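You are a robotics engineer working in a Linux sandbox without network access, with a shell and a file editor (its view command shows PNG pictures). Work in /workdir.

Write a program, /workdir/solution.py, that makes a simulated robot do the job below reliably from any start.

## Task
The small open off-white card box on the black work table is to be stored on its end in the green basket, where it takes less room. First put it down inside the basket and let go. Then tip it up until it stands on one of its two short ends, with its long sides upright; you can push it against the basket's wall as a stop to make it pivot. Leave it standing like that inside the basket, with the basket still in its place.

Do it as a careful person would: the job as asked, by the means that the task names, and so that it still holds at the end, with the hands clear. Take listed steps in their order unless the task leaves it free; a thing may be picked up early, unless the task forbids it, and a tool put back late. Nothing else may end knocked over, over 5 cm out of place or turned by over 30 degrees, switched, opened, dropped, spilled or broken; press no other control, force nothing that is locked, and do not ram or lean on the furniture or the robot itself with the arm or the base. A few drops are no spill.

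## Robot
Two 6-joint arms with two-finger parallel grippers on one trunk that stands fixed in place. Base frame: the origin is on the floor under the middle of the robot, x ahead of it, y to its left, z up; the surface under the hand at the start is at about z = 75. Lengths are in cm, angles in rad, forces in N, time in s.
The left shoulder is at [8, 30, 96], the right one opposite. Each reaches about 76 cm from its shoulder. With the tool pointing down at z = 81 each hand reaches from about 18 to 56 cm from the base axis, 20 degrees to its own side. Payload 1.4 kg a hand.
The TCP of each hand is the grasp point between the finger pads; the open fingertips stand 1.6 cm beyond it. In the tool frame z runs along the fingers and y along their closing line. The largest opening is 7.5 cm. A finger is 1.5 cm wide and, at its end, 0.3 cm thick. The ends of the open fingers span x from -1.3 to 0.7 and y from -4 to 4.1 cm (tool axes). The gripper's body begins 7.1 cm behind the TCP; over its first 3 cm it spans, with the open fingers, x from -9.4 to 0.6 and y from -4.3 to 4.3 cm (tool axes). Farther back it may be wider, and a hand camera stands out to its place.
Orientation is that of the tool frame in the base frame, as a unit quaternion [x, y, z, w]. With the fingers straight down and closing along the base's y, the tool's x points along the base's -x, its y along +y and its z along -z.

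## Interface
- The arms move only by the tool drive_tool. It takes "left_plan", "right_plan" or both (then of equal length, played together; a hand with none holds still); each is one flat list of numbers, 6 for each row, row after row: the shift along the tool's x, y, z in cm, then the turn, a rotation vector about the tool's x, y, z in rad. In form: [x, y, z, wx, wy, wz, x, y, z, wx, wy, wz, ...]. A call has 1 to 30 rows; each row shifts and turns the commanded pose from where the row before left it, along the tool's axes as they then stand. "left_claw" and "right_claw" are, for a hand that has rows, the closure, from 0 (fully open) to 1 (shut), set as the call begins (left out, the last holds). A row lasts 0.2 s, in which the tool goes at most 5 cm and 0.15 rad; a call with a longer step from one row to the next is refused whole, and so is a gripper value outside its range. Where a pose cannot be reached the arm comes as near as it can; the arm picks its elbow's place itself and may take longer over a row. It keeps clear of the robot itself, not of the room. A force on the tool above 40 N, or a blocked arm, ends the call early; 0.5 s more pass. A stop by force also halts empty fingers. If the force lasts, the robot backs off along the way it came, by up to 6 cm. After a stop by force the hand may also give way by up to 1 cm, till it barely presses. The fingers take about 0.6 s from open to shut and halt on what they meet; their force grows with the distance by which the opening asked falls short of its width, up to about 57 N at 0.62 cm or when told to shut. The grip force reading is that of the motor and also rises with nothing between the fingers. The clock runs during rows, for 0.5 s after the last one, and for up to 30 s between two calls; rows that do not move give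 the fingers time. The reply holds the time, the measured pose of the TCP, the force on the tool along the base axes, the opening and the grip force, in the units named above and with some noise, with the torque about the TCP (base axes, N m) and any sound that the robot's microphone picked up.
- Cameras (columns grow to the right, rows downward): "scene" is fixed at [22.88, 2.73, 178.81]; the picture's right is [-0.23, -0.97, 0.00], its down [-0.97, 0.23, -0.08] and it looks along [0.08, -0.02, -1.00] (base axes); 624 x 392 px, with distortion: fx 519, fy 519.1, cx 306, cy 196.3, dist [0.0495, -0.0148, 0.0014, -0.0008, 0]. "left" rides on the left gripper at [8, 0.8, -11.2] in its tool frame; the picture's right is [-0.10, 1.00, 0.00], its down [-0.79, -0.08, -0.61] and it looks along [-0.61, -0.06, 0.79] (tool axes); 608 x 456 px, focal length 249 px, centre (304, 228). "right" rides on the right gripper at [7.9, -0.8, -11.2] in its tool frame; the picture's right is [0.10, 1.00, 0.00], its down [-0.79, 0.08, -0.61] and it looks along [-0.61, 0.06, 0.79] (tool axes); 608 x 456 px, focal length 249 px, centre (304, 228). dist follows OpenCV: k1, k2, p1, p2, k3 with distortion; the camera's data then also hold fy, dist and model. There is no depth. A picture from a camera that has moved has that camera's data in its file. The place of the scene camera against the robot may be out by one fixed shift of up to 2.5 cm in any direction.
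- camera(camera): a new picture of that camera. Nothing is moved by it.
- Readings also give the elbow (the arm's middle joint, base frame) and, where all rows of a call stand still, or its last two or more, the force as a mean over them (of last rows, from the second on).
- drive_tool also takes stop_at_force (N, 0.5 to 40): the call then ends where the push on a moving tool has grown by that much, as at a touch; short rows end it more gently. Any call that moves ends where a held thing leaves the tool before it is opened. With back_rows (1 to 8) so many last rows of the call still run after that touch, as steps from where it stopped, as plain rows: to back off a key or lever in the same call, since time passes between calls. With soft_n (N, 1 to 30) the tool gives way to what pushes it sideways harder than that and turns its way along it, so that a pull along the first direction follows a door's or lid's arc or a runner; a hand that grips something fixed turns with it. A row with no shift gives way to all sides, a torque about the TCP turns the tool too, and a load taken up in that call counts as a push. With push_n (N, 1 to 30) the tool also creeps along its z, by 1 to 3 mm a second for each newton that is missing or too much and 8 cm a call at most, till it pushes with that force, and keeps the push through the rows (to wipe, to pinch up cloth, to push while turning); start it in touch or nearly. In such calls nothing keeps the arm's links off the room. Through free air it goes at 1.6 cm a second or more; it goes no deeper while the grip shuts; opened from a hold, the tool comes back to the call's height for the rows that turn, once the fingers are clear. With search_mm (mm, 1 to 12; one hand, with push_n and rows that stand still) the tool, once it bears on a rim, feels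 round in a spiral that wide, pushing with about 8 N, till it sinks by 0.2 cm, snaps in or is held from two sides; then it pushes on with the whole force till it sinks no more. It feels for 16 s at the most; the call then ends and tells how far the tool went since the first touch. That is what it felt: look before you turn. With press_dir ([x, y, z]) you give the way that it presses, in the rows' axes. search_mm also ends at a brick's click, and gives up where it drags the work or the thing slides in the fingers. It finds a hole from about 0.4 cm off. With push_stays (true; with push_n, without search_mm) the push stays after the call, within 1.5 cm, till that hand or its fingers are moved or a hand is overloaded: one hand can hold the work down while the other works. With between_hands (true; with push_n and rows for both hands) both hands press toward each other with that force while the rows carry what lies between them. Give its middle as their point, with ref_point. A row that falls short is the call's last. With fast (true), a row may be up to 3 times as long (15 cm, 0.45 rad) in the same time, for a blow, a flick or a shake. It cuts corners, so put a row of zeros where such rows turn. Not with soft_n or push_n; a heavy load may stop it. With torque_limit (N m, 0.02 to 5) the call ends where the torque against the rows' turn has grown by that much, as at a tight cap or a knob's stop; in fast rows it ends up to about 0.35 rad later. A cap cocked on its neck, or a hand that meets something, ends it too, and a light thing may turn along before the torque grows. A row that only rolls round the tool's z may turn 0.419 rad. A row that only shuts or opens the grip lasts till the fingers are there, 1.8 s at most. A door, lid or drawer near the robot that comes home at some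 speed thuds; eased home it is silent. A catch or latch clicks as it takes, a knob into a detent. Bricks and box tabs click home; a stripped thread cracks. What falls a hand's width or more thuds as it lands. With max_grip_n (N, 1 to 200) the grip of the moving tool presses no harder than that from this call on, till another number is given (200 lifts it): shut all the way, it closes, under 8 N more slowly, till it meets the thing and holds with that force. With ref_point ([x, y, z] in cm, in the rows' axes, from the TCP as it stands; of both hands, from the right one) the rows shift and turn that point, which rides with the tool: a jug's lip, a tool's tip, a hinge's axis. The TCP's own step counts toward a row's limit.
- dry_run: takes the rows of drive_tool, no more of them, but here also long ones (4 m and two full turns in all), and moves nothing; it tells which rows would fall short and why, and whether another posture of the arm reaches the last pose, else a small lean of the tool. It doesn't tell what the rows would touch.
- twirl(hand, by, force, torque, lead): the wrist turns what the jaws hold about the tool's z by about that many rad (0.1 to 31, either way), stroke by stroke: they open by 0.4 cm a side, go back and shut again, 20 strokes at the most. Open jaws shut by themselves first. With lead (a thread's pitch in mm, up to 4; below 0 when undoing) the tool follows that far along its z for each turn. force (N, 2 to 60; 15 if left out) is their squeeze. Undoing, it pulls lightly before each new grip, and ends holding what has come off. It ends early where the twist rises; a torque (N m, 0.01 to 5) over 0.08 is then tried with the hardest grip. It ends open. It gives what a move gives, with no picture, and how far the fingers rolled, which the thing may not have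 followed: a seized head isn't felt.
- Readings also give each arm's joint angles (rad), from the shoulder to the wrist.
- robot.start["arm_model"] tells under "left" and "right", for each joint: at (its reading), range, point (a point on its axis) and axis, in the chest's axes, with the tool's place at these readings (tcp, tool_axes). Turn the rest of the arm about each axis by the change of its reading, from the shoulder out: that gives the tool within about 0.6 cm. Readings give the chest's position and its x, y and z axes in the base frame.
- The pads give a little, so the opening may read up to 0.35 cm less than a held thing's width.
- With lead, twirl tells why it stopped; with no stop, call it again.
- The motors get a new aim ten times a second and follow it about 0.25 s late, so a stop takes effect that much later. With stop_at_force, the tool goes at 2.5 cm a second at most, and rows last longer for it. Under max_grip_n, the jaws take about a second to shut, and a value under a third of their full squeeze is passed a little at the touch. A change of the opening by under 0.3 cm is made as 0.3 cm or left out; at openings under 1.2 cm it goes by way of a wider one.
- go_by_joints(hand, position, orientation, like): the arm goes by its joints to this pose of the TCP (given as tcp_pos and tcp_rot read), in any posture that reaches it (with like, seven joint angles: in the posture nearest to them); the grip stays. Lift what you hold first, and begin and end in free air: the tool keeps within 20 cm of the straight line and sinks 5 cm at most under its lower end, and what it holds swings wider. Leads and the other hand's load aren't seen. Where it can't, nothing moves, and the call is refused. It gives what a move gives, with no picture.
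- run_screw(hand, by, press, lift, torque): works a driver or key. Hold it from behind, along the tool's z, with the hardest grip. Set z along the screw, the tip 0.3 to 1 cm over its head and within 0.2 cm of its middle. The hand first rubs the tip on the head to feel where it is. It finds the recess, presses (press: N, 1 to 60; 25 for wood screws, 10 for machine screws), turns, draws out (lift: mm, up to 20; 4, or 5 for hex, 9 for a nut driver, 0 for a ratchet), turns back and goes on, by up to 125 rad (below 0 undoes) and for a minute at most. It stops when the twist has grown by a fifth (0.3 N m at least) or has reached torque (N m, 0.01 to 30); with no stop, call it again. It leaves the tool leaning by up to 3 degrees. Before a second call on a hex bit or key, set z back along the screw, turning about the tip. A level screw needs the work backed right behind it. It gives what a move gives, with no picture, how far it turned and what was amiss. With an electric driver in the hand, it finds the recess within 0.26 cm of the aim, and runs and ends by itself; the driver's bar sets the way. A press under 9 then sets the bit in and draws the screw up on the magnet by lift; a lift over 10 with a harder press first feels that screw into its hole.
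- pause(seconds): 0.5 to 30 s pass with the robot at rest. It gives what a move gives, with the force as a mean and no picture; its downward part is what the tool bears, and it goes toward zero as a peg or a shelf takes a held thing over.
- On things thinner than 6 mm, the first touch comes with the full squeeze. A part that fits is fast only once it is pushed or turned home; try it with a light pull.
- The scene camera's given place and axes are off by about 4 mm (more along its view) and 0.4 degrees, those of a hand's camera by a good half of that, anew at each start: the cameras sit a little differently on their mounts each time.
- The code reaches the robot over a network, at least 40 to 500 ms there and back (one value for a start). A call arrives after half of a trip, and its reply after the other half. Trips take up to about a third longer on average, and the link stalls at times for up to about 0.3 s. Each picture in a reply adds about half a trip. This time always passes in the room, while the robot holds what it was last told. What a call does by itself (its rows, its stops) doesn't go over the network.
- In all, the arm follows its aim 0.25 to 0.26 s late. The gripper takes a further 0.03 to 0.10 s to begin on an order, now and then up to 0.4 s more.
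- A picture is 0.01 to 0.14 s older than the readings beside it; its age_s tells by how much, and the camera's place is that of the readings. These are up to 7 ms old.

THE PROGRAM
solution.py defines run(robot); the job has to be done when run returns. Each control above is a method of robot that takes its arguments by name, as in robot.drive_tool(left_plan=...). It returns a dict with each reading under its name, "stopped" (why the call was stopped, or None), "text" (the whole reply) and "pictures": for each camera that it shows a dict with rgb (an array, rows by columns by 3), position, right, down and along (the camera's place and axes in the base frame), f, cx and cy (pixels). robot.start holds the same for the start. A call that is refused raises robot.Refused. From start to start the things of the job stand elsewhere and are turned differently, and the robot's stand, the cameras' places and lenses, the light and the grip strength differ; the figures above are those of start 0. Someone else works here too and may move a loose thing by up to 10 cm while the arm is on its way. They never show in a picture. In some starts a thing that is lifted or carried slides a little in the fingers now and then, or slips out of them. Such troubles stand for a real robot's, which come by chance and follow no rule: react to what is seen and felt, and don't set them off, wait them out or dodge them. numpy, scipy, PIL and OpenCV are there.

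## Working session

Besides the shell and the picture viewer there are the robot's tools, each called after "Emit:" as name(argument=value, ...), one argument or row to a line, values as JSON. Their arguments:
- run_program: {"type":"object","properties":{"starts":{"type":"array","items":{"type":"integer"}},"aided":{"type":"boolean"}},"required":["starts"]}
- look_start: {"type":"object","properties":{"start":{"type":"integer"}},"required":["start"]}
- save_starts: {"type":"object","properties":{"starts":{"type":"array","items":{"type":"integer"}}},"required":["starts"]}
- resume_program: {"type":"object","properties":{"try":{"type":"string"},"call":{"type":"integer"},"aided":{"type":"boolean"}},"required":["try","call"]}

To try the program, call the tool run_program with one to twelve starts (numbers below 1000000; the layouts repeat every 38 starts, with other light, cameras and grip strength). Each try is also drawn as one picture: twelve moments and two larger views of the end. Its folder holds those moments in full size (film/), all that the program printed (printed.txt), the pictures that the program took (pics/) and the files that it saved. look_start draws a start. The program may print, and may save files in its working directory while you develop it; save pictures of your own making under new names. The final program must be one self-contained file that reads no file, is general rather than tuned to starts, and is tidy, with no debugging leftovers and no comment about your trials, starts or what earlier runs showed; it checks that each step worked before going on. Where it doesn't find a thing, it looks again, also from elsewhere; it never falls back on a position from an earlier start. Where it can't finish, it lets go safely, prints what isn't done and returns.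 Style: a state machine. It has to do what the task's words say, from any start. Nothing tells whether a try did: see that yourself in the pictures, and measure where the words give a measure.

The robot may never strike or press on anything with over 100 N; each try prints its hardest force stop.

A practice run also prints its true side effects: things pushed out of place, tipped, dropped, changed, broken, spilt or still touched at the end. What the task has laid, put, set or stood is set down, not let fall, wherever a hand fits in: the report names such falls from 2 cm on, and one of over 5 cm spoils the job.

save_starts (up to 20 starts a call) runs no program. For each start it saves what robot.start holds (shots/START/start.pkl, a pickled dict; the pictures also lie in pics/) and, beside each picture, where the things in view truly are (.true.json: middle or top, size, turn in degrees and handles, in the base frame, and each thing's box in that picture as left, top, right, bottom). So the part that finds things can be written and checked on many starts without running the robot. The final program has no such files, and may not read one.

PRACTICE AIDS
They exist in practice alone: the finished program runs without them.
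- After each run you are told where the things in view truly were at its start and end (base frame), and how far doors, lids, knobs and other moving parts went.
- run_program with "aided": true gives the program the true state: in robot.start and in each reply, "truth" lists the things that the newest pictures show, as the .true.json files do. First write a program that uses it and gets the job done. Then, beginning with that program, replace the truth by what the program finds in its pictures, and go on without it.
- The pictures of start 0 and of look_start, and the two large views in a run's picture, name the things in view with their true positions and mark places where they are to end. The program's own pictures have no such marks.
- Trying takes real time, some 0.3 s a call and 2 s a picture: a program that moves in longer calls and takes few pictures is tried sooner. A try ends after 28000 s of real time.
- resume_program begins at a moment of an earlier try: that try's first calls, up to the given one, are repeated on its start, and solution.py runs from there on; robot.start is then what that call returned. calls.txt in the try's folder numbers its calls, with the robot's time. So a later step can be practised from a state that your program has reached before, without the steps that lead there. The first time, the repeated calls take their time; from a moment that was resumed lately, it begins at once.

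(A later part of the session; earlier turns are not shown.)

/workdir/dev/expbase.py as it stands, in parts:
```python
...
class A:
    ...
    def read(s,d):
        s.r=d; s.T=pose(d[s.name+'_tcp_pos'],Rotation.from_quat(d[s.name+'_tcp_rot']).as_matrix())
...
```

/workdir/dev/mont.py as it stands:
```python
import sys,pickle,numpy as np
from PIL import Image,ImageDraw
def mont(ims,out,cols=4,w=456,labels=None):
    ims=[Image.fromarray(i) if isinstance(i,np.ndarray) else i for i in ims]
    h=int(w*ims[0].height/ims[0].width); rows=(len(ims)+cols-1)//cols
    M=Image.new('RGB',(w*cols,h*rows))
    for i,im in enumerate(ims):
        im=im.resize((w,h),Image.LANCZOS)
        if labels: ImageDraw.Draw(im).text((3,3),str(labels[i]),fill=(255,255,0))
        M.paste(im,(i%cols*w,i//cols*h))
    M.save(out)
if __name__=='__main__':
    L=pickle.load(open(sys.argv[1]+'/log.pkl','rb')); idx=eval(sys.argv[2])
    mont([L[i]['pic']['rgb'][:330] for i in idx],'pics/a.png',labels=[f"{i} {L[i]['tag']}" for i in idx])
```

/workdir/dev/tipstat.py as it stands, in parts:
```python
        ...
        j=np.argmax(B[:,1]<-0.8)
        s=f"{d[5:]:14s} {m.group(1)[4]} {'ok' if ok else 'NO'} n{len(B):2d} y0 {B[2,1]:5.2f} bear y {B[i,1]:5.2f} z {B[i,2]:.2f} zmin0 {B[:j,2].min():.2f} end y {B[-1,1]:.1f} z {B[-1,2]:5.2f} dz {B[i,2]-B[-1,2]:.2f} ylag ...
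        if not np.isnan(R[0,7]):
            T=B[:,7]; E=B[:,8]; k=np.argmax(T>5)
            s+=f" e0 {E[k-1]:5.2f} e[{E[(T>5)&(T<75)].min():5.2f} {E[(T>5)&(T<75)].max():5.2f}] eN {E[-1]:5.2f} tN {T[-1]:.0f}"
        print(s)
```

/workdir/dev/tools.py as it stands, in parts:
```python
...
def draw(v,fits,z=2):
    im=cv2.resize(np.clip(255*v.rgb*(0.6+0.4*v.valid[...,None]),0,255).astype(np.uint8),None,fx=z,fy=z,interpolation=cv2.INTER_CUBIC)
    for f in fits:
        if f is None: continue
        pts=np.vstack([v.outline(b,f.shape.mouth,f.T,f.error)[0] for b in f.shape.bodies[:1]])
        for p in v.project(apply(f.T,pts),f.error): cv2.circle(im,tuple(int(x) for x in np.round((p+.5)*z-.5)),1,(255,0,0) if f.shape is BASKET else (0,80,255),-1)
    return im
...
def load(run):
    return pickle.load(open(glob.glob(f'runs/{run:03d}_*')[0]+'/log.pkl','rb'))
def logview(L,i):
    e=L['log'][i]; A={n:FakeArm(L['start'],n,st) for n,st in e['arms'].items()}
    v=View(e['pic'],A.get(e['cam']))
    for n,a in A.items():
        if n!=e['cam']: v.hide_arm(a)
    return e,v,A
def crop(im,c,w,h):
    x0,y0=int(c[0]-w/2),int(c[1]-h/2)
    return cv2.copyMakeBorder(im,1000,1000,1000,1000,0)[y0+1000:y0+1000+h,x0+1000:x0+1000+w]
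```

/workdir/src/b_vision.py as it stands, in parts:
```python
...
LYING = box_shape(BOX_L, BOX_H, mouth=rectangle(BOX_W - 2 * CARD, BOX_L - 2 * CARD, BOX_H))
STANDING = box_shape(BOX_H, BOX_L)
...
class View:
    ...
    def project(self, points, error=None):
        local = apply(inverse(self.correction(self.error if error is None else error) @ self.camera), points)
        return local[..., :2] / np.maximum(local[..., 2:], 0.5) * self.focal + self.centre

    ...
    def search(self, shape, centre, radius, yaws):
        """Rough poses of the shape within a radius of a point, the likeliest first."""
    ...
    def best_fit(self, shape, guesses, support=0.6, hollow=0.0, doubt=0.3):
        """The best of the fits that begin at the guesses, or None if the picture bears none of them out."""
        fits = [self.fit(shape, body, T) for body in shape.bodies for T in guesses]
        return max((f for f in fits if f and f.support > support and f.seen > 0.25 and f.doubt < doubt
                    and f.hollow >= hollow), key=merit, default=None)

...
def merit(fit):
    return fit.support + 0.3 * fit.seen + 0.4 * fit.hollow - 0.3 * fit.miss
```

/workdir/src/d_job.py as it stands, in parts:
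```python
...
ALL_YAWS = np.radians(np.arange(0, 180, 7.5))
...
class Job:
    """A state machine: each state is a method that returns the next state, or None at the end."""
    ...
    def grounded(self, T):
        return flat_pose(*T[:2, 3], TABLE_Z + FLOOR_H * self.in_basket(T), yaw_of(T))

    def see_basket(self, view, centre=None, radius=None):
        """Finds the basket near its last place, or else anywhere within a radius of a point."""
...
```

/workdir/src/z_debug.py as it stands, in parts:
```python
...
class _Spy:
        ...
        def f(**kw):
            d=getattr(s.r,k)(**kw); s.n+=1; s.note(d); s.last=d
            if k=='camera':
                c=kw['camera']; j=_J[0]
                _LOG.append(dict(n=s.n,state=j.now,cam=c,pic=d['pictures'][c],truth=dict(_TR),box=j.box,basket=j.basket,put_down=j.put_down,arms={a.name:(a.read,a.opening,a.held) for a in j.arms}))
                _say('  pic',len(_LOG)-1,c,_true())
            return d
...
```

```bash
cd /workdir; sed -i 's/B\[:j,2\].min()/B[:j or None,2].min()/; s/E\[(T>5)&(T<75)\].min()/E[(T>5)\&(T<75)].min(initial=9)/; s/E\[(T>5)&(T<75)\].max()/E[(T>5)\&(T<75)].max(initial=-9)/' dev/tipstat.py; python3 dev/tipstat.py 26; for s in 61 53 46; do echo == $s; awk '/tip_up box/{n++; p=(n==1)} /recover/{p=0} p' runs/026_start$s/trace.txt | cut -c1-150; done
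```

```text
026_start46    r NO n15 y0 -0.97 bear y -1.48 z 3.09 zmin0 -0.23 end y -3.5 z -0.21 dz 3.30 ylag 1.1 e0  1.32 e[ 1.22  1.22] eN  4.54 tN 0
026_start46    r NO n15 y0 -1.03 bear y -1.12 z 3.14 zmin0 -0.26 end y -3.4 z -0.24 dz 3.38 ylag 1.3 e0  1.28 e[ 1.16  1.19] eN  4.61 tN 0
026_start46    r ok n17 y0 -0.83 bear y -0.92 z 3.14 zmin0 -0.12 end y -3.8 z -0.09 dz 3.23 ylag 1.7 e0  1.17 e[ 1.03  1.07] eN  1.15 tN 94
026_start52    r NO n16 y0 -0.86 bear y -1.62 z 0.15 zmin0 0.09 end y -4.0 z  0.15 dz 0.00 ylag 0.6 e0  1.84 e[ 9.00 -9.00] eN  1.84 tN 0
026_start52    r NO n16 y0 -0.74 bear y -1.58 z 0.20 zmin0 0.19 end y -3.4 z  0.19 dz 0.01 ylag 1.1 e0  1.47 e[ 9.00 -9.00] eN  1.47 tN 0
026_start52    r NO n17 y0 -1.27 bear y -1.88 z 0.79 zmin0 5.13 end y -3.8 z  0.84 dz -0.05 ylag 1.8 e0  2.28 e[ 9.00 -9.00] eN  2.28 tN 5
026_start52    r NO n15 y0 -1.02 bear y -1.67 z 0.69 zmin0 4.81 end y -3.4 z  0.81 dz -0.12 ylag 1.6 e0  2.07 e[ 9.00 -9.00] eN  2.07 tN 5
026_start52    r ok n13 y0 -0.80 bear y -0.52 z 3.32 zmin0 3.28 end y -3.5 z  0.27 dz 3.05 ylag 0.3 e0  1.14 e[ 1.08  1.11] eN  1.34 tN 90
026_start53    r NO n13 y0 -0.89 bear y -0.88 z 3.71 zmin0 4.31 end y -3.3 z  0.29 dz 3.42 ylag 0.6 e0  1.33 e[ 1.08  1.28] eN  5.08 tN 0
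026_start53    r NO n 4 y0 -0.76 bear y -0.73 z 4.17 zmin0 2.71 end y -0.8 z  2.71 dz 1.46 ylag -0.0 e0  1.19 e[ 9.00 -9.00] eN  1.19 tN 0
026_start53    r NO n16 y0 -0.95 bear y -1.80 z 0.34 zmin0 0.34 end y -3.9 z  0.38 dz -0.04 ylag 1.3 e0  2.36 e[ 9.00 -9.00] eN  2.36 tN 0
026_start53    r NO n15 y0 -0.87 bear y -0.78 z 3.69 zmin0 4.22 end y -3.4 z  0.29 dz 3.40 ylag 1.3 e0  1.27 e[ 1.25  1.25] eN  4.22 tN 0
026_start53    r NO n16 y0 -0.82 bear y -0.76 z 3.80 zmin0 3.94 end y -3.9 z  0.37 dz 3.43 ylag 1.1 e0  1.29 e[ 1.22  1.35] eN  4.84 tN 0
026_start53    r NO n15 y0 -0.93 bear y -1.78 z 0.37 zmin0 0.36 end y -3.7 z  0.36 dz 0.01 ylag 0.8 e0  2.32 e[ 9.00 -9.00] eN  2.32 tN 0
026_start53    r NO n15 y0 -0.75 bear y -0.75 z 3.77 zmin0 3.69 end y -3.3 z  0.35 dz 3.42 ylag 0.7 e0  1.35 e[ 1.17  1.17] eN  5.33 tN 0
026_start53    r NO n16 y0 -0.74 bear y -0.60 z 3.81 zmin0 3.73 end y -3.5 z  0.38 dz 3.43 ylag 1.0 e0  1.40 e[ 1.21  1.34] eN  4.64 tN 0
026_start53    r NO n15 y0 -0.82 bear y -0.75 z 3.73 zmin0 4.38 end y -3.4 z  0.32 dz 3.41 ylag 0.8 e0  1.20 e[ 1.15  1.15] eN  4.28 tN 0
026_start61    r NO n16 y0 -1.00 bear y -2.34 z -0.16 zmin0 -0.16 end y -3.5 z -0.13 dz -0.03 ylag 1.5 e0  2.76 e[ 9.00 -9.00] eN  2.76 tN 0
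026_start61    r NO n15 y0 -1.09 bear y -2.23 z -0.17 zmin0 -0.19 end y -3.3 z -0.15 dz -0.02 ylag 1.3 e0  2.67 e[ 9.00 -9.00] eN  2.67 tN 0
026_start61    r NO n16 y0 -0.99 bear y -2.22 z -0.20 zmin0 -0.20 end y -3.6 z -0.17 dz -0.03 ylag 1.5 e0  2.74 e[ 9.00 -9.00] eN  2.74 tN 0
026_start61    r NO n16 y0 -0.90 bear y -2.11 z -0.18 zmin0 4.17 end y -3.6 z -0.14 dz -0.04 ylag 1.3 e0  2.64 e[ 9.00 -9.00] eN  2.64 tN 0
026_start61    r NO n16 y0 -0.81 bear y -1.90 z -0.18 zmin0 -0.18 end y -3.6 z -0.12 dz -0.06 ylag 1.1 e0  2.38 e[ 9.00 -9.00] eN  2.38 tN 0
026_start61    r NO n16 y0 -0.74 bear y -1.52 z -0.17 zmin0 -0.18 end y -3.4 z -0.16 dz -0.01 ylag 1.3 e0  1.95 e[ 9.00 -9.00] eN  1.95 tN 0
026_start61    r NO n16 y0 -0.95 bear y -1.90 z -0.19 zmin0 -0.19 end y -3.6 z -0.14 dz -0.05 ylag 0.9 e0  2.32 e[ 9.00 -9.00] eN  2.32 tN 0
026_start61    r NO n16 y0 -0.94 bear y -1.88 z -0.17 zmin0 -0.17 end y -3.4 z -0.13 dz -0.04 ylag 0.8 e0  2.40 e[ 9.00 -9.00] eN  2.40 tN 0
026_start61    r NO n 5 y0 -0.79 bear y -0.98 z 4.46 zmin0 2.39 end y -0.8 z  2.39 dz 2.07 ylag -0.6 e0  1.06 e[ 9.00 -9.00] eN  1.06 tN 0
026_start64    r ok n15 y0 -0.85 bear y -0.94 z 3.21 zmin0 4.60 end y -3.4 z -0.04 dz 3.25 ylag 1.2 e0  1.23 e[ 0.83  1.25] eN  1.12 tN 94
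026_start65    r ok n11 y0 -0.85 bear y -0.89 z 3.30 zmin0 4.07 end y -3.4 z  0.27 dz 3.03 ylag 0.3 e0  1.26 e[ 1.01  1.21] eN  1.05 tN 90
== 61
[34] tip_up box (41.2 -23.5 75.4 y15) bk (40.2 -19.6 75.0 y22)
    r 3 tip [-0.19 -0.85  4.32] lag [-0.27  0.03  0.28] F2 t0 edge-tip 1.13 x0.4 y13 bk [0. 0.] y20
    r 1 tip [-0.07 -0.85  4.13] lag [-0.32 -0.01  0.39] F1 t0 edge-tip 1.13 x0.4 y13 bk [0. 0.] y20
    r 2 tip [ 0.06 -1.    3.6 ] lag [-0.19  0.05  0.46] F2 t0 edge-tip 1.28 x0.4 y13 bk [0. 0.] y20
    r 2 tip [ 0.   -1.17  3.  ] lag [-0.25  0.07  0.46] F1 t0 edge-tip 1.45 x0.4 y13 bk [0. 0.] y20
    r 2 tip [ 0.11 -1.37  2.39] lag [-0.14  0.08  0.45] F2 t0 edge-tip 1.65 x0.4 y13 bk [0. 0.] y20
    r 2 tip [ 0.2  -1.59  1.92] lag [-0.06  0.06  0.58] F2 t0 edge-tip 1.87 x0.4 y13 bk [0. 0.] y20
    r 2 tip [ 0.2  -1.82  1.15] lag [-0.06  0.02  0.41] F2 t0 edge-tip 2.10 x0.4 y13 bk [0. 0.] y20
    r 2 tip [ 0.1  -2.03  0.65] lag [-0.15  0.02  0.51] F2 t0 edge-tip 2.31 x0.4 y13 bk [0. 0.] y20
    r 2 tip [ 0.08 -2.26  0.07] lag [-0.17 -0.01  0.53] F3 t0 edge-tip 2.54 x0.4 y13 bk [0. 0.] y20
    r 2 tip [ 0.04 -2.32 -0.1 ] lag [-0.21  0.13  0.97] F4 t0 edge-tip 2.60 x0.4 y13 bk [0. 0.] y20
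    r 2 tip [ 0.03 -2.34 -0.16] lag [-0.2   0.27  1.51] F11 t0 edge-tip 2.62 x0.4 y13 bk [0. 0.] y20
    r 2 tip [ 0.05 -2.44 -0.16] lag [-0.19  0.64  1.52] F8 t0 edge-tip 2.72 x0.4 y13 bk [0. 0.] y20
    r 2 tip [ 0.04 -2.47 -0.14] lag [-0.19  1.09  1.54] F8 t0 edge-tip 2.75 x0.4 y13 bk [0. 0.] y20
    r 2 tip [ 0.03 -2.58 -0.15] lag [-0.2   1.46  1.53] F7 t0 edge-tip 2.76 x0.3 y13 bk [-0.03 -0.1 ] y20
    r 2 tip [-0.19 -3.13 -0.12] lag [-0.4   1.41  1.56] F7 t0 edge-tip 2.76 x0.1 y13 bk [-0.25 -0.55] y20
    r 2 tip [-0.34 -3.52 -0.13] lag [-0.54  1.52  1.56] F7 t0 edge-tip 2.76 x-0.0 y13 bk [-0.48 -1.01] y20
    r 7 tip [ 0.26 -3.48  0.55] lag [ 0.52  0.11 -0.55] F-3 t0 edge-tip 2.36 x0.2 y13 bk [-0.17 -1.4 ] y20
    r 10 tip [-0.19 -6.58  1.62] lag [0.09 0.24 0.22] F1 t0 edge-tip 5.46 x0.2 y13 bk [-0.17 -1.4 ] y20
    r 33 tip [-0.05 -7.09 12.22] lag [ 0.19  0.21 -0.64] F-2 t0 edge-tip 5.97 x0.2 y13 bk [-0.17 -1.4 ] y20
[54] check box (39.7 -17.7 75.4 y-165) bk (40.2 -19.6 75.0 y22)
  pic 7 right TRUE box [40.8, -22.8, 77.1] 13.0 t0 bk [39.9, -18.6, 78.0] 20.0 t0
    fit lying (41.2 -22.0 75.4 y15) sup 1.00 seen 0.57 dbt 0.03 hol 0.72 miss 0.10 err [ 0.92  1.2  -0.33]
    fit standing None
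  !! Setback('the box has not come to stand')
== 53
[33] tip_up box (38.5 -6.8 75.4 y18) bk (40.9 -12.2 75.0 y19)
    r 3 tip [-0.02 -0.75  4.31] lag [0.15 0.09 0.47] F2 t0 edge-tip 1.03 x-0.2 y19 bk [0. 0.] y19
    r 1 tip [ 0.04 -0.81  4.01] lag [0.17 0.09 0.47] F1 t0 edge-tip 1.09 x-0.2 y19 bk [0. 0.] y19
    r 2 tip [ 0.08 -0.89  3.79] lag [0.21 0.19 0.86] F3 t0 edge-tip 1.17 x-0.2 y19 bk [0. 0.] y19
    r 2 tip [ 0.18 -0.88  3.71] lag [0.3  0.38 1.38] F7 t0 edge-tip 1.25 x-0.1 y19 bk [0.13 0.06] y19
    r 2 tip [ 0.21 -0.98  3.69] lag [0.33 0.75 1.36] F6 t0 edge-tip 1.33 x-0.0 y19 bk [0.13 0.06] y19
    r 2 tip [ 0.23 -1.62  3.61] lag [0.35 0.62 1.28] F6 t12 edge-tip 1.28 x-0.1 y19 bk [0.13 0.06] y19
    r 2 tip [ 0.29 -2.54  3.26] lag [0.4  0.23 0.93] F4 t35 edge-tip 1.08 x0.1 y19 bk [0.19 0.25] y19
    r 2 tip [ 0.07 -2.72  2.16] lag [0.21 0.26 0.42] F2 t0 edge-tip 4.52 x0.0 y17 bk [0.19 0.89] y19
    r 2 tip [ 0.17 -2.96  1.56] lag [0.29 0.22 0.42] F2 t0 edge-tip 4.76 x0.0 y17 bk [0.19 0.89] y19
    r 2 tip [ 0.16 -3.1   0.98] lag [0.29 0.28 0.44] F2 t0 edge-tip 4.90 x0.0 y17 bk [0.19 0.89] y19
    r 2 tip [ 0.16 -3.23  0.44] lag [0.29 0.35 0.5 ] F2 t0 edge-tip 5.02 x0.0 y17 bk [0.19 0.89] y19
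    r 2 tip [ 0.16 -3.27  0.34] lag [0.29 0.49 1.01] F5 t0 edge-tip 5.07 x0.0 y17 bk [0.19 0.89] y19
    r 2 tip [ 0.17 -3.31  0.29] lag [0.29 0.64 1.56] F8 t0 edge-tip 5.08 x0.1 y17 bk [0.19 0.89] y19
    r 6 tip [-0.47 -3.26  0.8 ] lag [-0.59  0.08 -0.71] F-3 t0 edge-tip 4.96 x-0.0 y17 bk [0.06 0.82] y19
    r 10 tip [-0.18 -6.55  1.15] lag [-0.3   0.01 -0.66] F-2 t0 edge-tip 8.25 x-0.0 y17 bk [0.06 0.82] y19
    r 33 tip [-0.01 -6.99 11.85] lag [-0.12  0.07 -1.16] F-2 t0 edge-tip 8.69 x-0.0 y17 bk [0.06 0.82] y19
[50] check box (40.3 -12.3 75.4 y18) bk (40.9 -12.2 75.0 y19)
  pic 6 right TRUE box [38.1, -5.7, 77.1] 17.0 t0 bk [40.7, -12.3, 78.0] 19.0 t0
    fit lying None
    fit standing None
  !! Setback('the box is not where it was')
== 46
[36] tip_up box (37.5 -15.7 75.4 y-12) bk (38.6 -11.7 75.0 y-16)
    r 3 tip [-0.15 -1.    4.66] lag [-0.31 -0.    0.64] F3 t0 edge-tip 1.28 x-0.8 y170 bk [0. 0.] y167
    r 1 tip [-0.03 -0.83  4.29] lag [-0.31 -0.02  0.57] F0 t0 edge-tip 1.11 x-0.8 y170 bk [0. 0.] y167
    r 2 tip [-0.02 -0.97  3.68] lag [-0.3   0.04  0.56] F2 t0 edge-tip 1.25 x-0.8 y170 bk [0. 0.] y167
    r 2 tip [ 0.02 -1.07  3.23] lag [-0.26  0.13  0.71] F3 t1 edge-tip 1.32 x-0.8 y170 bk [0. 0.] y167
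    r 2 tip [ 0.   -1.29  3.17] lag [-0.28  0.1   1.25] F5 t5 edge-tip 1.32 x-0.9 y170 bk [0. 0.] y167
    r 2 tip [-0.05 -1.48  3.09] lag [-0.32  0.11  1.77] F10 t9 edge-tip 1.22 x-0.8 y170 bk [0. 0.] y167
    r 2 tip [ 0.1  -1.95  1.75] lag [-0.18  0.13  0.43] F2 t1 edge-tip 4.12 x-0.9 y171 bk [-0.06  1.73] y167
    r 2 tip [ 0.11 -2.1   1.16] lag [-0.17  0.18  0.44] F1 t0 edge-tip 4.30 x-0.9 y171 bk [-0.06  1.73] y167
    r 2 tip [ 0.15 -2.15  0.5 ] lag [-0.13  0.33  0.38] F1 t0 edge-tip 4.35 x-0.9 y171 bk [-0.06  1.73] y167
    r 2 tip [ 0.22 -2.24 -0.1 ] lag [-0.07  0.44  0.38] F2 t0 edge-tip 4.44 x-0.9 y171 bk [-0.06  1.73] y167
    r 2 tip [ 0.08 -2.49 -0.18] lag [-0.2   0.39  0.9 ] F4 t0 edge-tip 4.55 x-1.1 y171 bk [-0.12  1.51] y167
    r 2 tip [ 0.1  -2.5  -0.23] lag [-0.19  0.57  1.45] F7 t0 edge-tip 4.56 x-1.1 y171 bk [-0.21  1.49] y167
    r 2 tip [ 0.07 -2.56 -0.23] lag [-0.22  0.98  1.45] F8 t0 edge-tip 4.52 x-1.1 y171 bk [-0.21  1.49] y167
    r 2 tip [-0.04 -3.05 -0.2 ] lag [-0.32  0.99  1.48] F6 t0 edge-tip 4.56 x-1.3 y171 bk [-0.33  1.06] y167
    r 2 tip [-0.12 -3.47 -0.21] lag [-0.39  1.07  1.47] F8 t0 edge-tip 4.54 x-1.4 y171 bk [-0.44  0.62] y167
    r 6 tip [-0.09 -3.51  0.6 ] lag [ 0.01 -0.01 -0.39] F-3 t0 edge-tip 4.61 x-1.3 y171 bk [-0.32  0.55] y167
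    r 10 tip [-0.43 -6.57  1.69] lag [-0.32  0.16  0.4 ] F1 t0 edge-tip 7.67 x-1.3 y171 bk [-0.32  0.55] y167
    r 33 tip [-0.23 -6.75 11.87] lag [-0.15  0.44 -0.83] F-3 t0 edge-tip 7.85 x-1.3 y171 bk [-0.32  0.55] y167
[55] check box (38.7 -9.8 75.4 y168) bk (38.6 -11.7 75.0 y-16)
  pic 6 right TRUE box [38.6, -16.6, 77.1] 171.0 t0 bk [39.3, -12.6, 78.0] 167.0 t0
    fit lying (37.5 -16.4 75.4 y169) sup 1.00 seen 0.41 dbt 0.04 hol 0.70 miss 0.17 err [-1.6   0.56 -0.16]
    fit standing None
  !! Setback('the box has not come to stand')
```

```bash
cd /workdir; grep -v "^    [lr] " runs/026_start52/trace.txt | awk '/check box/{n++} n>=2' | cut -c1-140 | head -75
```

```text
[80] check box (40.3 1.7 75.4 y89) bk (40.7 1.8 75.0 y89)
  pic 10 right TRUE box [36.8, 1.9, 77.1] -95.0 t0 bk [42.6, 1.3, 78.0] 85.0 t0
    fit lying (37.4 2.5 75.4 y88) sup 1.00 seen 0.66 dbt 0.04 hol 0.72 miss 0.15 err [-2.55  2.76 -0.35]
    fit standing None
  !! Setback('the box has not come to stand')
[81] recover box (37.4 2.5 75.4 y88) bk (40.7 1.8 75.0 y89)
[81] survey box (37.4 2.5 75.4 y88) bk (40.7 1.8 75.0 y89)
  pic 11 scene TRUE box [36.8, 1.9, 77.1] -95.0 t0 bk [42.6, 1.3, 78.0] 85.0 t0
    fit basket (42.7 1.2 75.0 y85) sup 1.00 seen 1.00 dbt 0.07 hol 0.00 miss 0.10 err [0.   0.01 0.28]
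    fit lying (36.6 1.7 75.4 y85) sup 1.00 seen 1.00 dbt 0.11 hol 1.00 miss 0.42 err [0.   0.   0.24]
[83] plan box (36.6 1.7 75.4 y85) bk (42.7 1.2 75.0 y85)
[83] approach box (36.6 1.7 75.4 y85) bk (42.7 1.2 75.0 y85)
  pic 12 right TRUE box [36.8, 1.9, 77.1] -95.0 t0 bk [42.6, 1.3, 78.0] 85.0 t0
    fit basket (42.2 3.1 75.0 y89) sup 0.99 seen 0.93 dbt 0.03 hol 0.00 miss 0.20 err [-4.4   2.84 -0.7 ]
    fit lying (36.3 3.1 75.4 y89) sup 1.00 seen 1.00 dbt 0.04 hol 0.69 miss 0.36 err [-4.3   2.91 -0.7 ]
    fit standing None
[85] pinch box (36.3 3.1 75.4 y89) bk (42.2 3.1 75.0 y89)
  pic 13 right TRUE box [36.8, 1.9, 77.1] -95.0 t0 bk [42.6, 1.3, 78.0] 85.0 t0
    fit basket (42.1 3.2 75.0 y89) sup 0.95 seen 0.82 dbt 0.03 hol 0.00 miss 0.28 err [-4.19  3.38 -0.93]
    fit lying (36.3 3.1 75.4 y89) sup 0.98 seen 0.55 dbt 0.05 hol 0.74 miss 0.30 err [-4.16  3.47 -0.92]
    fit standing None
[91] carry box (36.3 3.1 75.4 y89) bk (42.1 3.2 75.0 y89)
  pic 14 right TRUE box [44.4, 0.3, 86.6] -98.0 t5 bk [42.6, 1.3, 78.0] 85.0 t0
    fit basket (42.6 2.3 75.0 y88) sup 1.00 seen 0.72 dbt 0.03 hol 0.00 miss 0.18 err [-4.44  2.94 -0.6 ]
[93] set_down box (36.3 3.1 75.4 y89) bk (42.6 2.3 75.0 y88)
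[107] plan box (45.2 0.1 75.4 y85) bk (42.6 2.3 75.0 y88)
[107] approach box (45.2 0.1 75.4 y85) bk (42.6 2.3 75.0 y88)
  pic 15 left TRUE box [45.0, -0.6, 77.1] -99.0 t0 bk [42.5, 1.0, 78.0] 84.0 t0
    fit basket None
    fit lying (45.0 -2.0 75.0 y81) sup 1.00 seen 0.91 dbt 0.04 hol 1.00 miss 0.14 err [ 0.24  2.12 -0.43]
    fit standing None
[110] pinch box (45.0 -2.0 75.0 y81) bk (42.6 2.3 75.0 y88)
  pic 16 left TRUE box [45.0, -0.6, 77.1] -99.0 t0 bk [42.5, 1.0, 78.0] 84.0 t0
    fit basket (42.4 -0.3 75.0 y84) sup 0.86 seen 0.78 dbt 0.03 hol 0.00 miss 0.32 err [ 0.58  2.4  -0.2 ]
    fit lying (44.9 -1.9 75.4 y81) sup 0.90 seen 0.92 dbt 0.04 hol 0.64 miss 0.57 err [ 0.52  2.33 -0.2 ]
    fit standing None
[118] carry box (44.9 -1.9 75.4 y81) bk (42.4 -0.3 75.0 y84)
  pic 17 left TRUE box [46.5, 2.9, 86.3] -92.0 t2 bk [42.5, 1.0, 78.0] 84.0 t0
    fit basket (42.6 0.0 75.0 y84) sup 0.82 seen 0.71 dbt 0.04 hol 0.00 miss 0.59 err [ 0.74  2.45 -0.12]
[120] set_down box (44.9 -1.9 75.4 y81) bk (42.6 0.0 75.0 y84)
[135] plan box (46.8 2.5 75.4 y89) bk (42.6 0.0 75.0 y84)
[135] approach box (46.8 2.5 75.4 y89) bk (42.6 0.0 75.0 y84)
  pic 18 left TRUE box [46.9, 3.7, 77.1] -91.0 t0 bk [42.5, 2.6, 78.0] 91.0 t0
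    fit basket (42.5 1.3 75.0 y91) sup 0.84 seen 0.90 dbt 0.04 hol 0.00 miss 0.41 err [ 0.37  2.31 -0.1 ]
    fit lying (46.9 2.5 75.4 y89) sup 1.00 seen 1.00 dbt 0.03 hol 0.96 miss 0.39 err [ 0.3   2.05 -0.08]
    fit standing None
[137] pinch box (46.9 2.5 75.4 y89) bk (42.5 1.3 75.0 y91)
  pic 19 left TRUE box [46.9, 3.7, 77.1] -91.0 t0 bk [42.5, 2.6, 78.0] 91.0 t0
    fit basket None
    fit lying (47.0 2.4 75.4 y89) sup 1.00 seen 0.92 dbt 0.02 hol 0.51 miss 0.16 err [0.25 2.48 0.13]
    fit standing None
[144] carry box (47.0 2.4 75.4 y89) bk (42.5 1.3 75.0 y91)
  pic 20 left TRUE box [47.1, 1.0, 87.2] -95.0 t2 bk [42.5, 2.6, 78.0] 91.0 t0
    fit basket (42.7 1.3 75.0 y91) sup 0.78 seen 0.68 dbt 0.03 hol 0.00 miss 0.45 err [ 0.29  1.53 -0.08]
[146] set_down box (47.0 2.4 75.4 y89) bk (42.7 1.3 75.0 y91)
[159] plan box (46.8 -0.4 75.4 y84) bk (42.7 1.3 75.0 y91)
[159] go_over_box box (46.8 -0.4 75.4 y84) bk (42.7 1.3 75.0 y91)
  pic 21 right TRUE box [46.8, 1.0, 77.1] -95.0 t0 bk [42.6, 2.1, 78.0] 89.0 t0
    fit lying (45.5 2.8 75.4 y87) sup 1.00 seen 1.00 dbt 0.03 hol 0.66 miss 0.14 err [-2.08 -0.42  0.33]
    fit standing (46.3 3.3 75.4 y177) sup 0.87 seen 1.00 dbt 0.03 hol 0.00 miss 0.35 err [ 7.78  0.51 -0.47]
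    fit basket (41.2 3.6 75.0 y92) sup 1.00 seen 0.48 dbt 0.04 hol 0.00 miss 0.18 err [-2.96 -0.15  0.3 ]
[163] plan box (45.5 2.8 75.4 y87) bk (41.4 3.6 75.0 y92)
[163] go_over_box box (45.5 2.8 75.4 y87) bk (41.4 3.6 75.0 y92)
  pic 22 right TRUE box [46.8, 1.0, 77.1] -95.0 t0 bk [42.6, 2.1, 78.0] 89.0 t0
    fit lying (45.6 3.0 75.4 y87) sup 1.00 seen 1.00 dbt 0.02 hol 0.69 miss 0.17 err [-1.01 -0.85  0.4 ]
    fit standing None
    fit basket (41.3 3.8 75.0 y92) sup 1.00 seen 0.41 dbt 0.34 hol 0.00 miss 0.14 err [-2.38 -0.88  0.36]
[165] aim_at_rim box (45.6 3.0 75.4 y87) bk (41.5 3.8 75.0 y92)
  pic 23 right TRUE box [46.8, 1.0, 77.1] -95.0 t0 bk [42.6, 2.1, 78.0] 89.0 t0
    fit lying (45.6 2.8 75.4 y87) sup 1.00 seen 1.00 dbt 0.02 hol 0.66 miss 0.18 err [-2.37 -0.78  0.47]
    fit standing None
[169] tip_up box (45.6 2.8 75.4 y87) bk (41.5 3.8 75.0 y92)
[189] check box (39.4 3.1 75.4 y-93) bk (41.5 3.8 75.0 y92)
  pic 24 right TRUE box [44.8, 1.8, 77.1] -95.0 t0 bk [40.6, 2.9, 78.0] 90.0 t0
    fit lying (43.3 4.0 75.4 y88) sup 1.00 seen 0.62 dbt 0.03 hol 0.47 miss 0.12 err [-2.37 -0.91  0.43]
```

View /workdir/runs/026_start52/film.png

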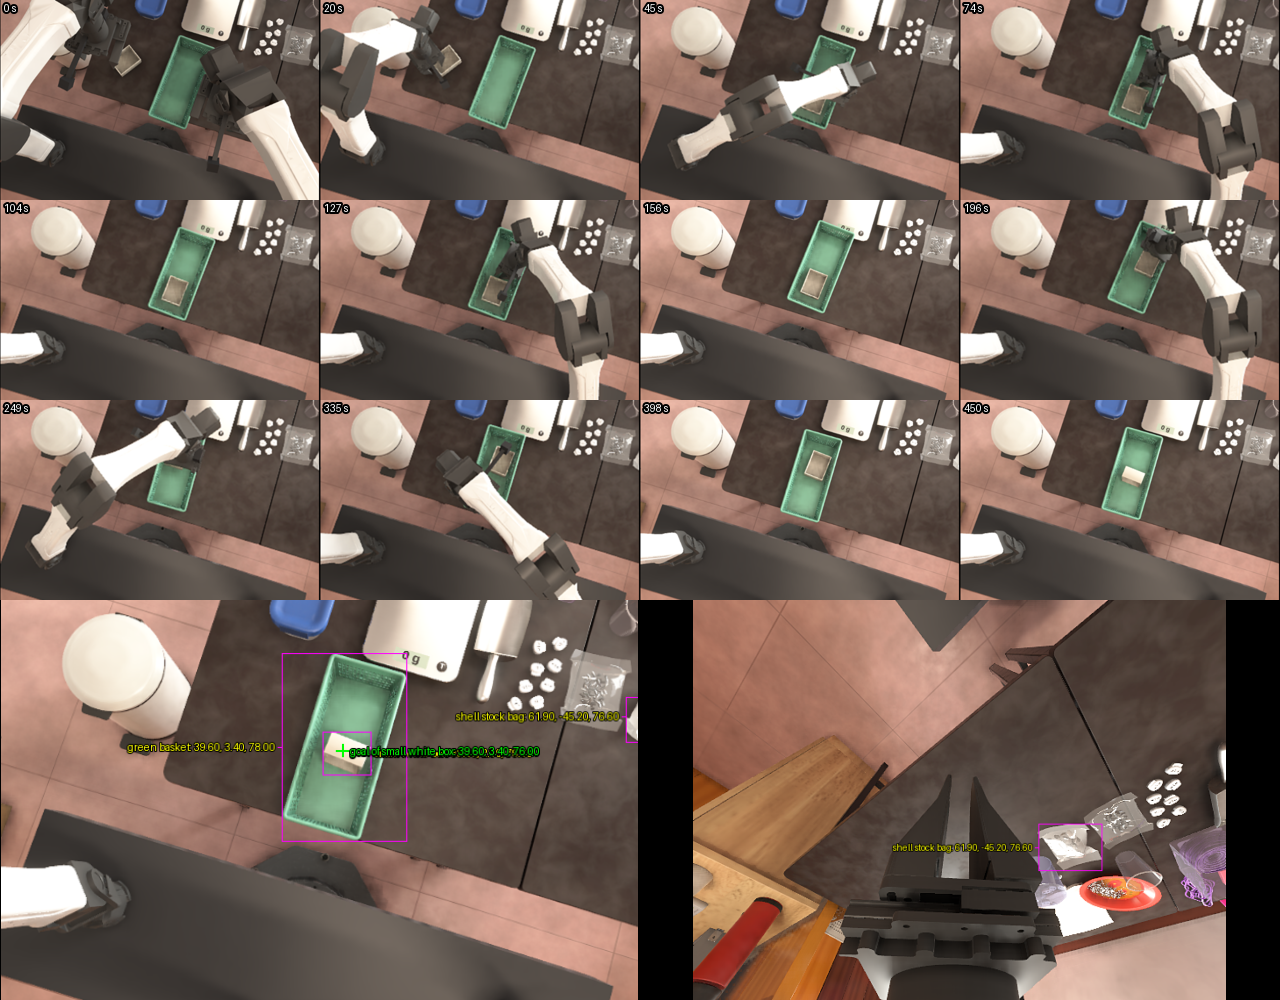

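```bash
cd /workdir; cat > dev/q5.py <<'E'
from tools import *
ims=[];lab=[]
for d in sorted(glob.glob('runs/*_start*')):
    if int(d[5:8])<int(sys.argv[1]): continue
    L=pickle.load(open(d+'/log.pkl','rb')); i=len(L['log'])-1
    if L['log'][i]['cam']!='scene': continue
    e,v,A=logview(L,i)
    j=Job.__new__(Job); j.box,j.basket,j.put_down,j.posture=e['box'],e['basket'],e['put_down'],None
    j.see_basket(v); out=[]
    for sh in (LYING,STANDING):
        G=[j.grounded(T) for T in v.search(sh,j.box[:3,3],8,ALL_YAWS)[:4]]
        out.append(v.best_fit(sh,G,support=0,doubt=9))
    print(d[5:].ljust(13),' | '.join('None' if f is None else 'm %.2f s %.2f seen %.2f d %.2f h %.2f'%(merit(f),f.support,f.seen,f.doubt,f.hollow) for f in out), 'Done' in open(d+'/printed.txt').read())
    ims.append(crop(draw(v,out[1:],4),v.project(j.box[:3,3])*4,320,320)); lab.append(d[5:])
mont(ims,'/tmp/a.png',cols=7,w=240,labels=lab)
E
python3 dev/q5.py 23
```

```text
023_start122  m 0.70 s 0.53 seen 1.00 d 0.15 h 0.22 | m 1.09 s 0.94 seen 1.00 d 0.16 h 0.00 True
023_start131  m 0.69 s 0.60 seen 1.00 d 0.15 h 0.05 | m 1.23 s 1.00 seen 1.00 d 0.13 h 0.00 True
023_start132  m 0.74 s 0.62 seen 1.00 d 0.30 h 0.07 | m 1.14 s 0.92 seen 1.00 d 0.18 h 0.00 True
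023_start133  m 0.58 s 0.53 seen 1.00 d 0.19 h 0.00 | m 1.09 s 0.93 seen 1.00 d 0.17 h 0.00 True
023_start134  m 0.69 s 0.58 seen 1.00 d 0.33 h 0.00 | m 1.24 s 1.00 seen 1.00 d 0.27 h 0.00 True
023_start135  m 0.43 s 0.39 seen 1.00 d 0.18 h 0.00 | m 1.06 s 0.85 seen 1.00 d 0.12 h 0.00 True
023_start136  m 0.90 s 0.73 seen 1.00 d 0.27 h 0.00 | m 1.20 s 1.00 seen 1.00 d 0.22 h 0.00 True
023_start137  m 0.43 s 0.38 seen 1.00 d 0.27 h 0.00 | m 1.22 s 1.00 seen 1.00 d 0.20 h 0.00 True
023_start138  m 0.46 s 0.43 seen 1.00 d 0.31 h 0.00 | m 1.22 s 1.00 seen 1.00 d 0.17 h 0.00 True
023_start139  m 0.57 s 0.48 seen 1.00 d 0.29 h 0.00 | m 1.25 s 1.00 seen 1.00 d 0.23 h 0.00 True
023_start140  m 0.46 s 0.40 seen 1.00 d 0.18 h 0.00 | m 1.02 s 0.86 seen 1.00 d 0.18 h 0.00 True
023_start141  m 0.67 s 0.48 seen 1.00 d 0.19 h 0.27 | m 1.23 s 1.00 seen 1.00 d 0.16 h 0.00 True
024_start136  m 0.65 s 0.57 seen 1.00 d 0.29 h 0.00 | m 1.25 s 1.00 seen 1.00 d 0.23 h 0.00 True
025_start136  m 0.65 s 0.55 seen 1.00 d 0.26 h 0.04 | m 1.25 s 1.00 seen 1.00 d 0.22 h 0.00 True
025_start43   m 0.70 s 0.59 seen 1.00 d 0.22 h 0.00 | m 1.18 s 1.00 seen 1.00 d 0.21 h 0.00 True
025_start46   m 0.63 s 0.52 seen 1.00 d 0.29 h 0.20 | m 1.19 s 1.00 seen 1.00 d 0.18 h 0.00 True
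025_start47   m 0.80 s 0.62 seen 1.00 d 0.17 h 0.12 | m 1.23 s 1.00 seen 1.00 d 0.18 h 0.00 True
025_start53   m 0.51 s 0.43 seen 1.00 d 0.19 h 0.03 | m 1.17 s 0.96 seen 1.00 d 0.16 h 0.00 True
025_start60   m 0.53 s 0.44 seen 1.00 d 0.23 h 0.07 | m 1.25 s 1.00 seen 1.00 d 0.17 h 0.00 True
025_start61   m 0.70 s 0.56 seen 1.00 d 0.20 h 0.14 | m 1.24 s 1.00 seen 1.00 d 0.19 h 0.00 True
025_start65   m 0.59 s 0.51 seen 1.00 d 0.23 h 0.00 | m 1.10 s 0.92 seen 1.00 d 0.21 h 0.00 True
026_start46   m 0.59 s 0.53 seen 1.00 d 0.22 h 0.00 | m 1.20 s 1.00 seen 1.00 d 0.18 h 0.00 True
026_start52   m 0.52 s 0.45 seen 1.00 d 0.16 h 0.00 | m 1.24 s 1.00 seen 1.00 d 0.12 h 0.00 True
026_start53   m 1.48 s 1.00 seen 1.00 d 0.11 h 0.59 | m 0.81 s 0.67 seen 1.00 d 0.15 h 0.00 False
026_start61   m 1.55 s 1.00 seen 1.00 d 0.16 h 1.00 | m 0.83 s 0.68 seen 1.00 d 0.18 h 0.00 False
026_start64   m 0.49 s 0.43 seen 1.00 d 0.30 h 0.00 | m 1.13 s 0.94 seen 1.00 d 0.27 h 0.00 True
026_start65   m 0.48 s 0.42 seen 1.00 d 0.21 h 0.00 | m 1.16 s 0.96 seen 1.00 d 0.20 h 0.00 True
```

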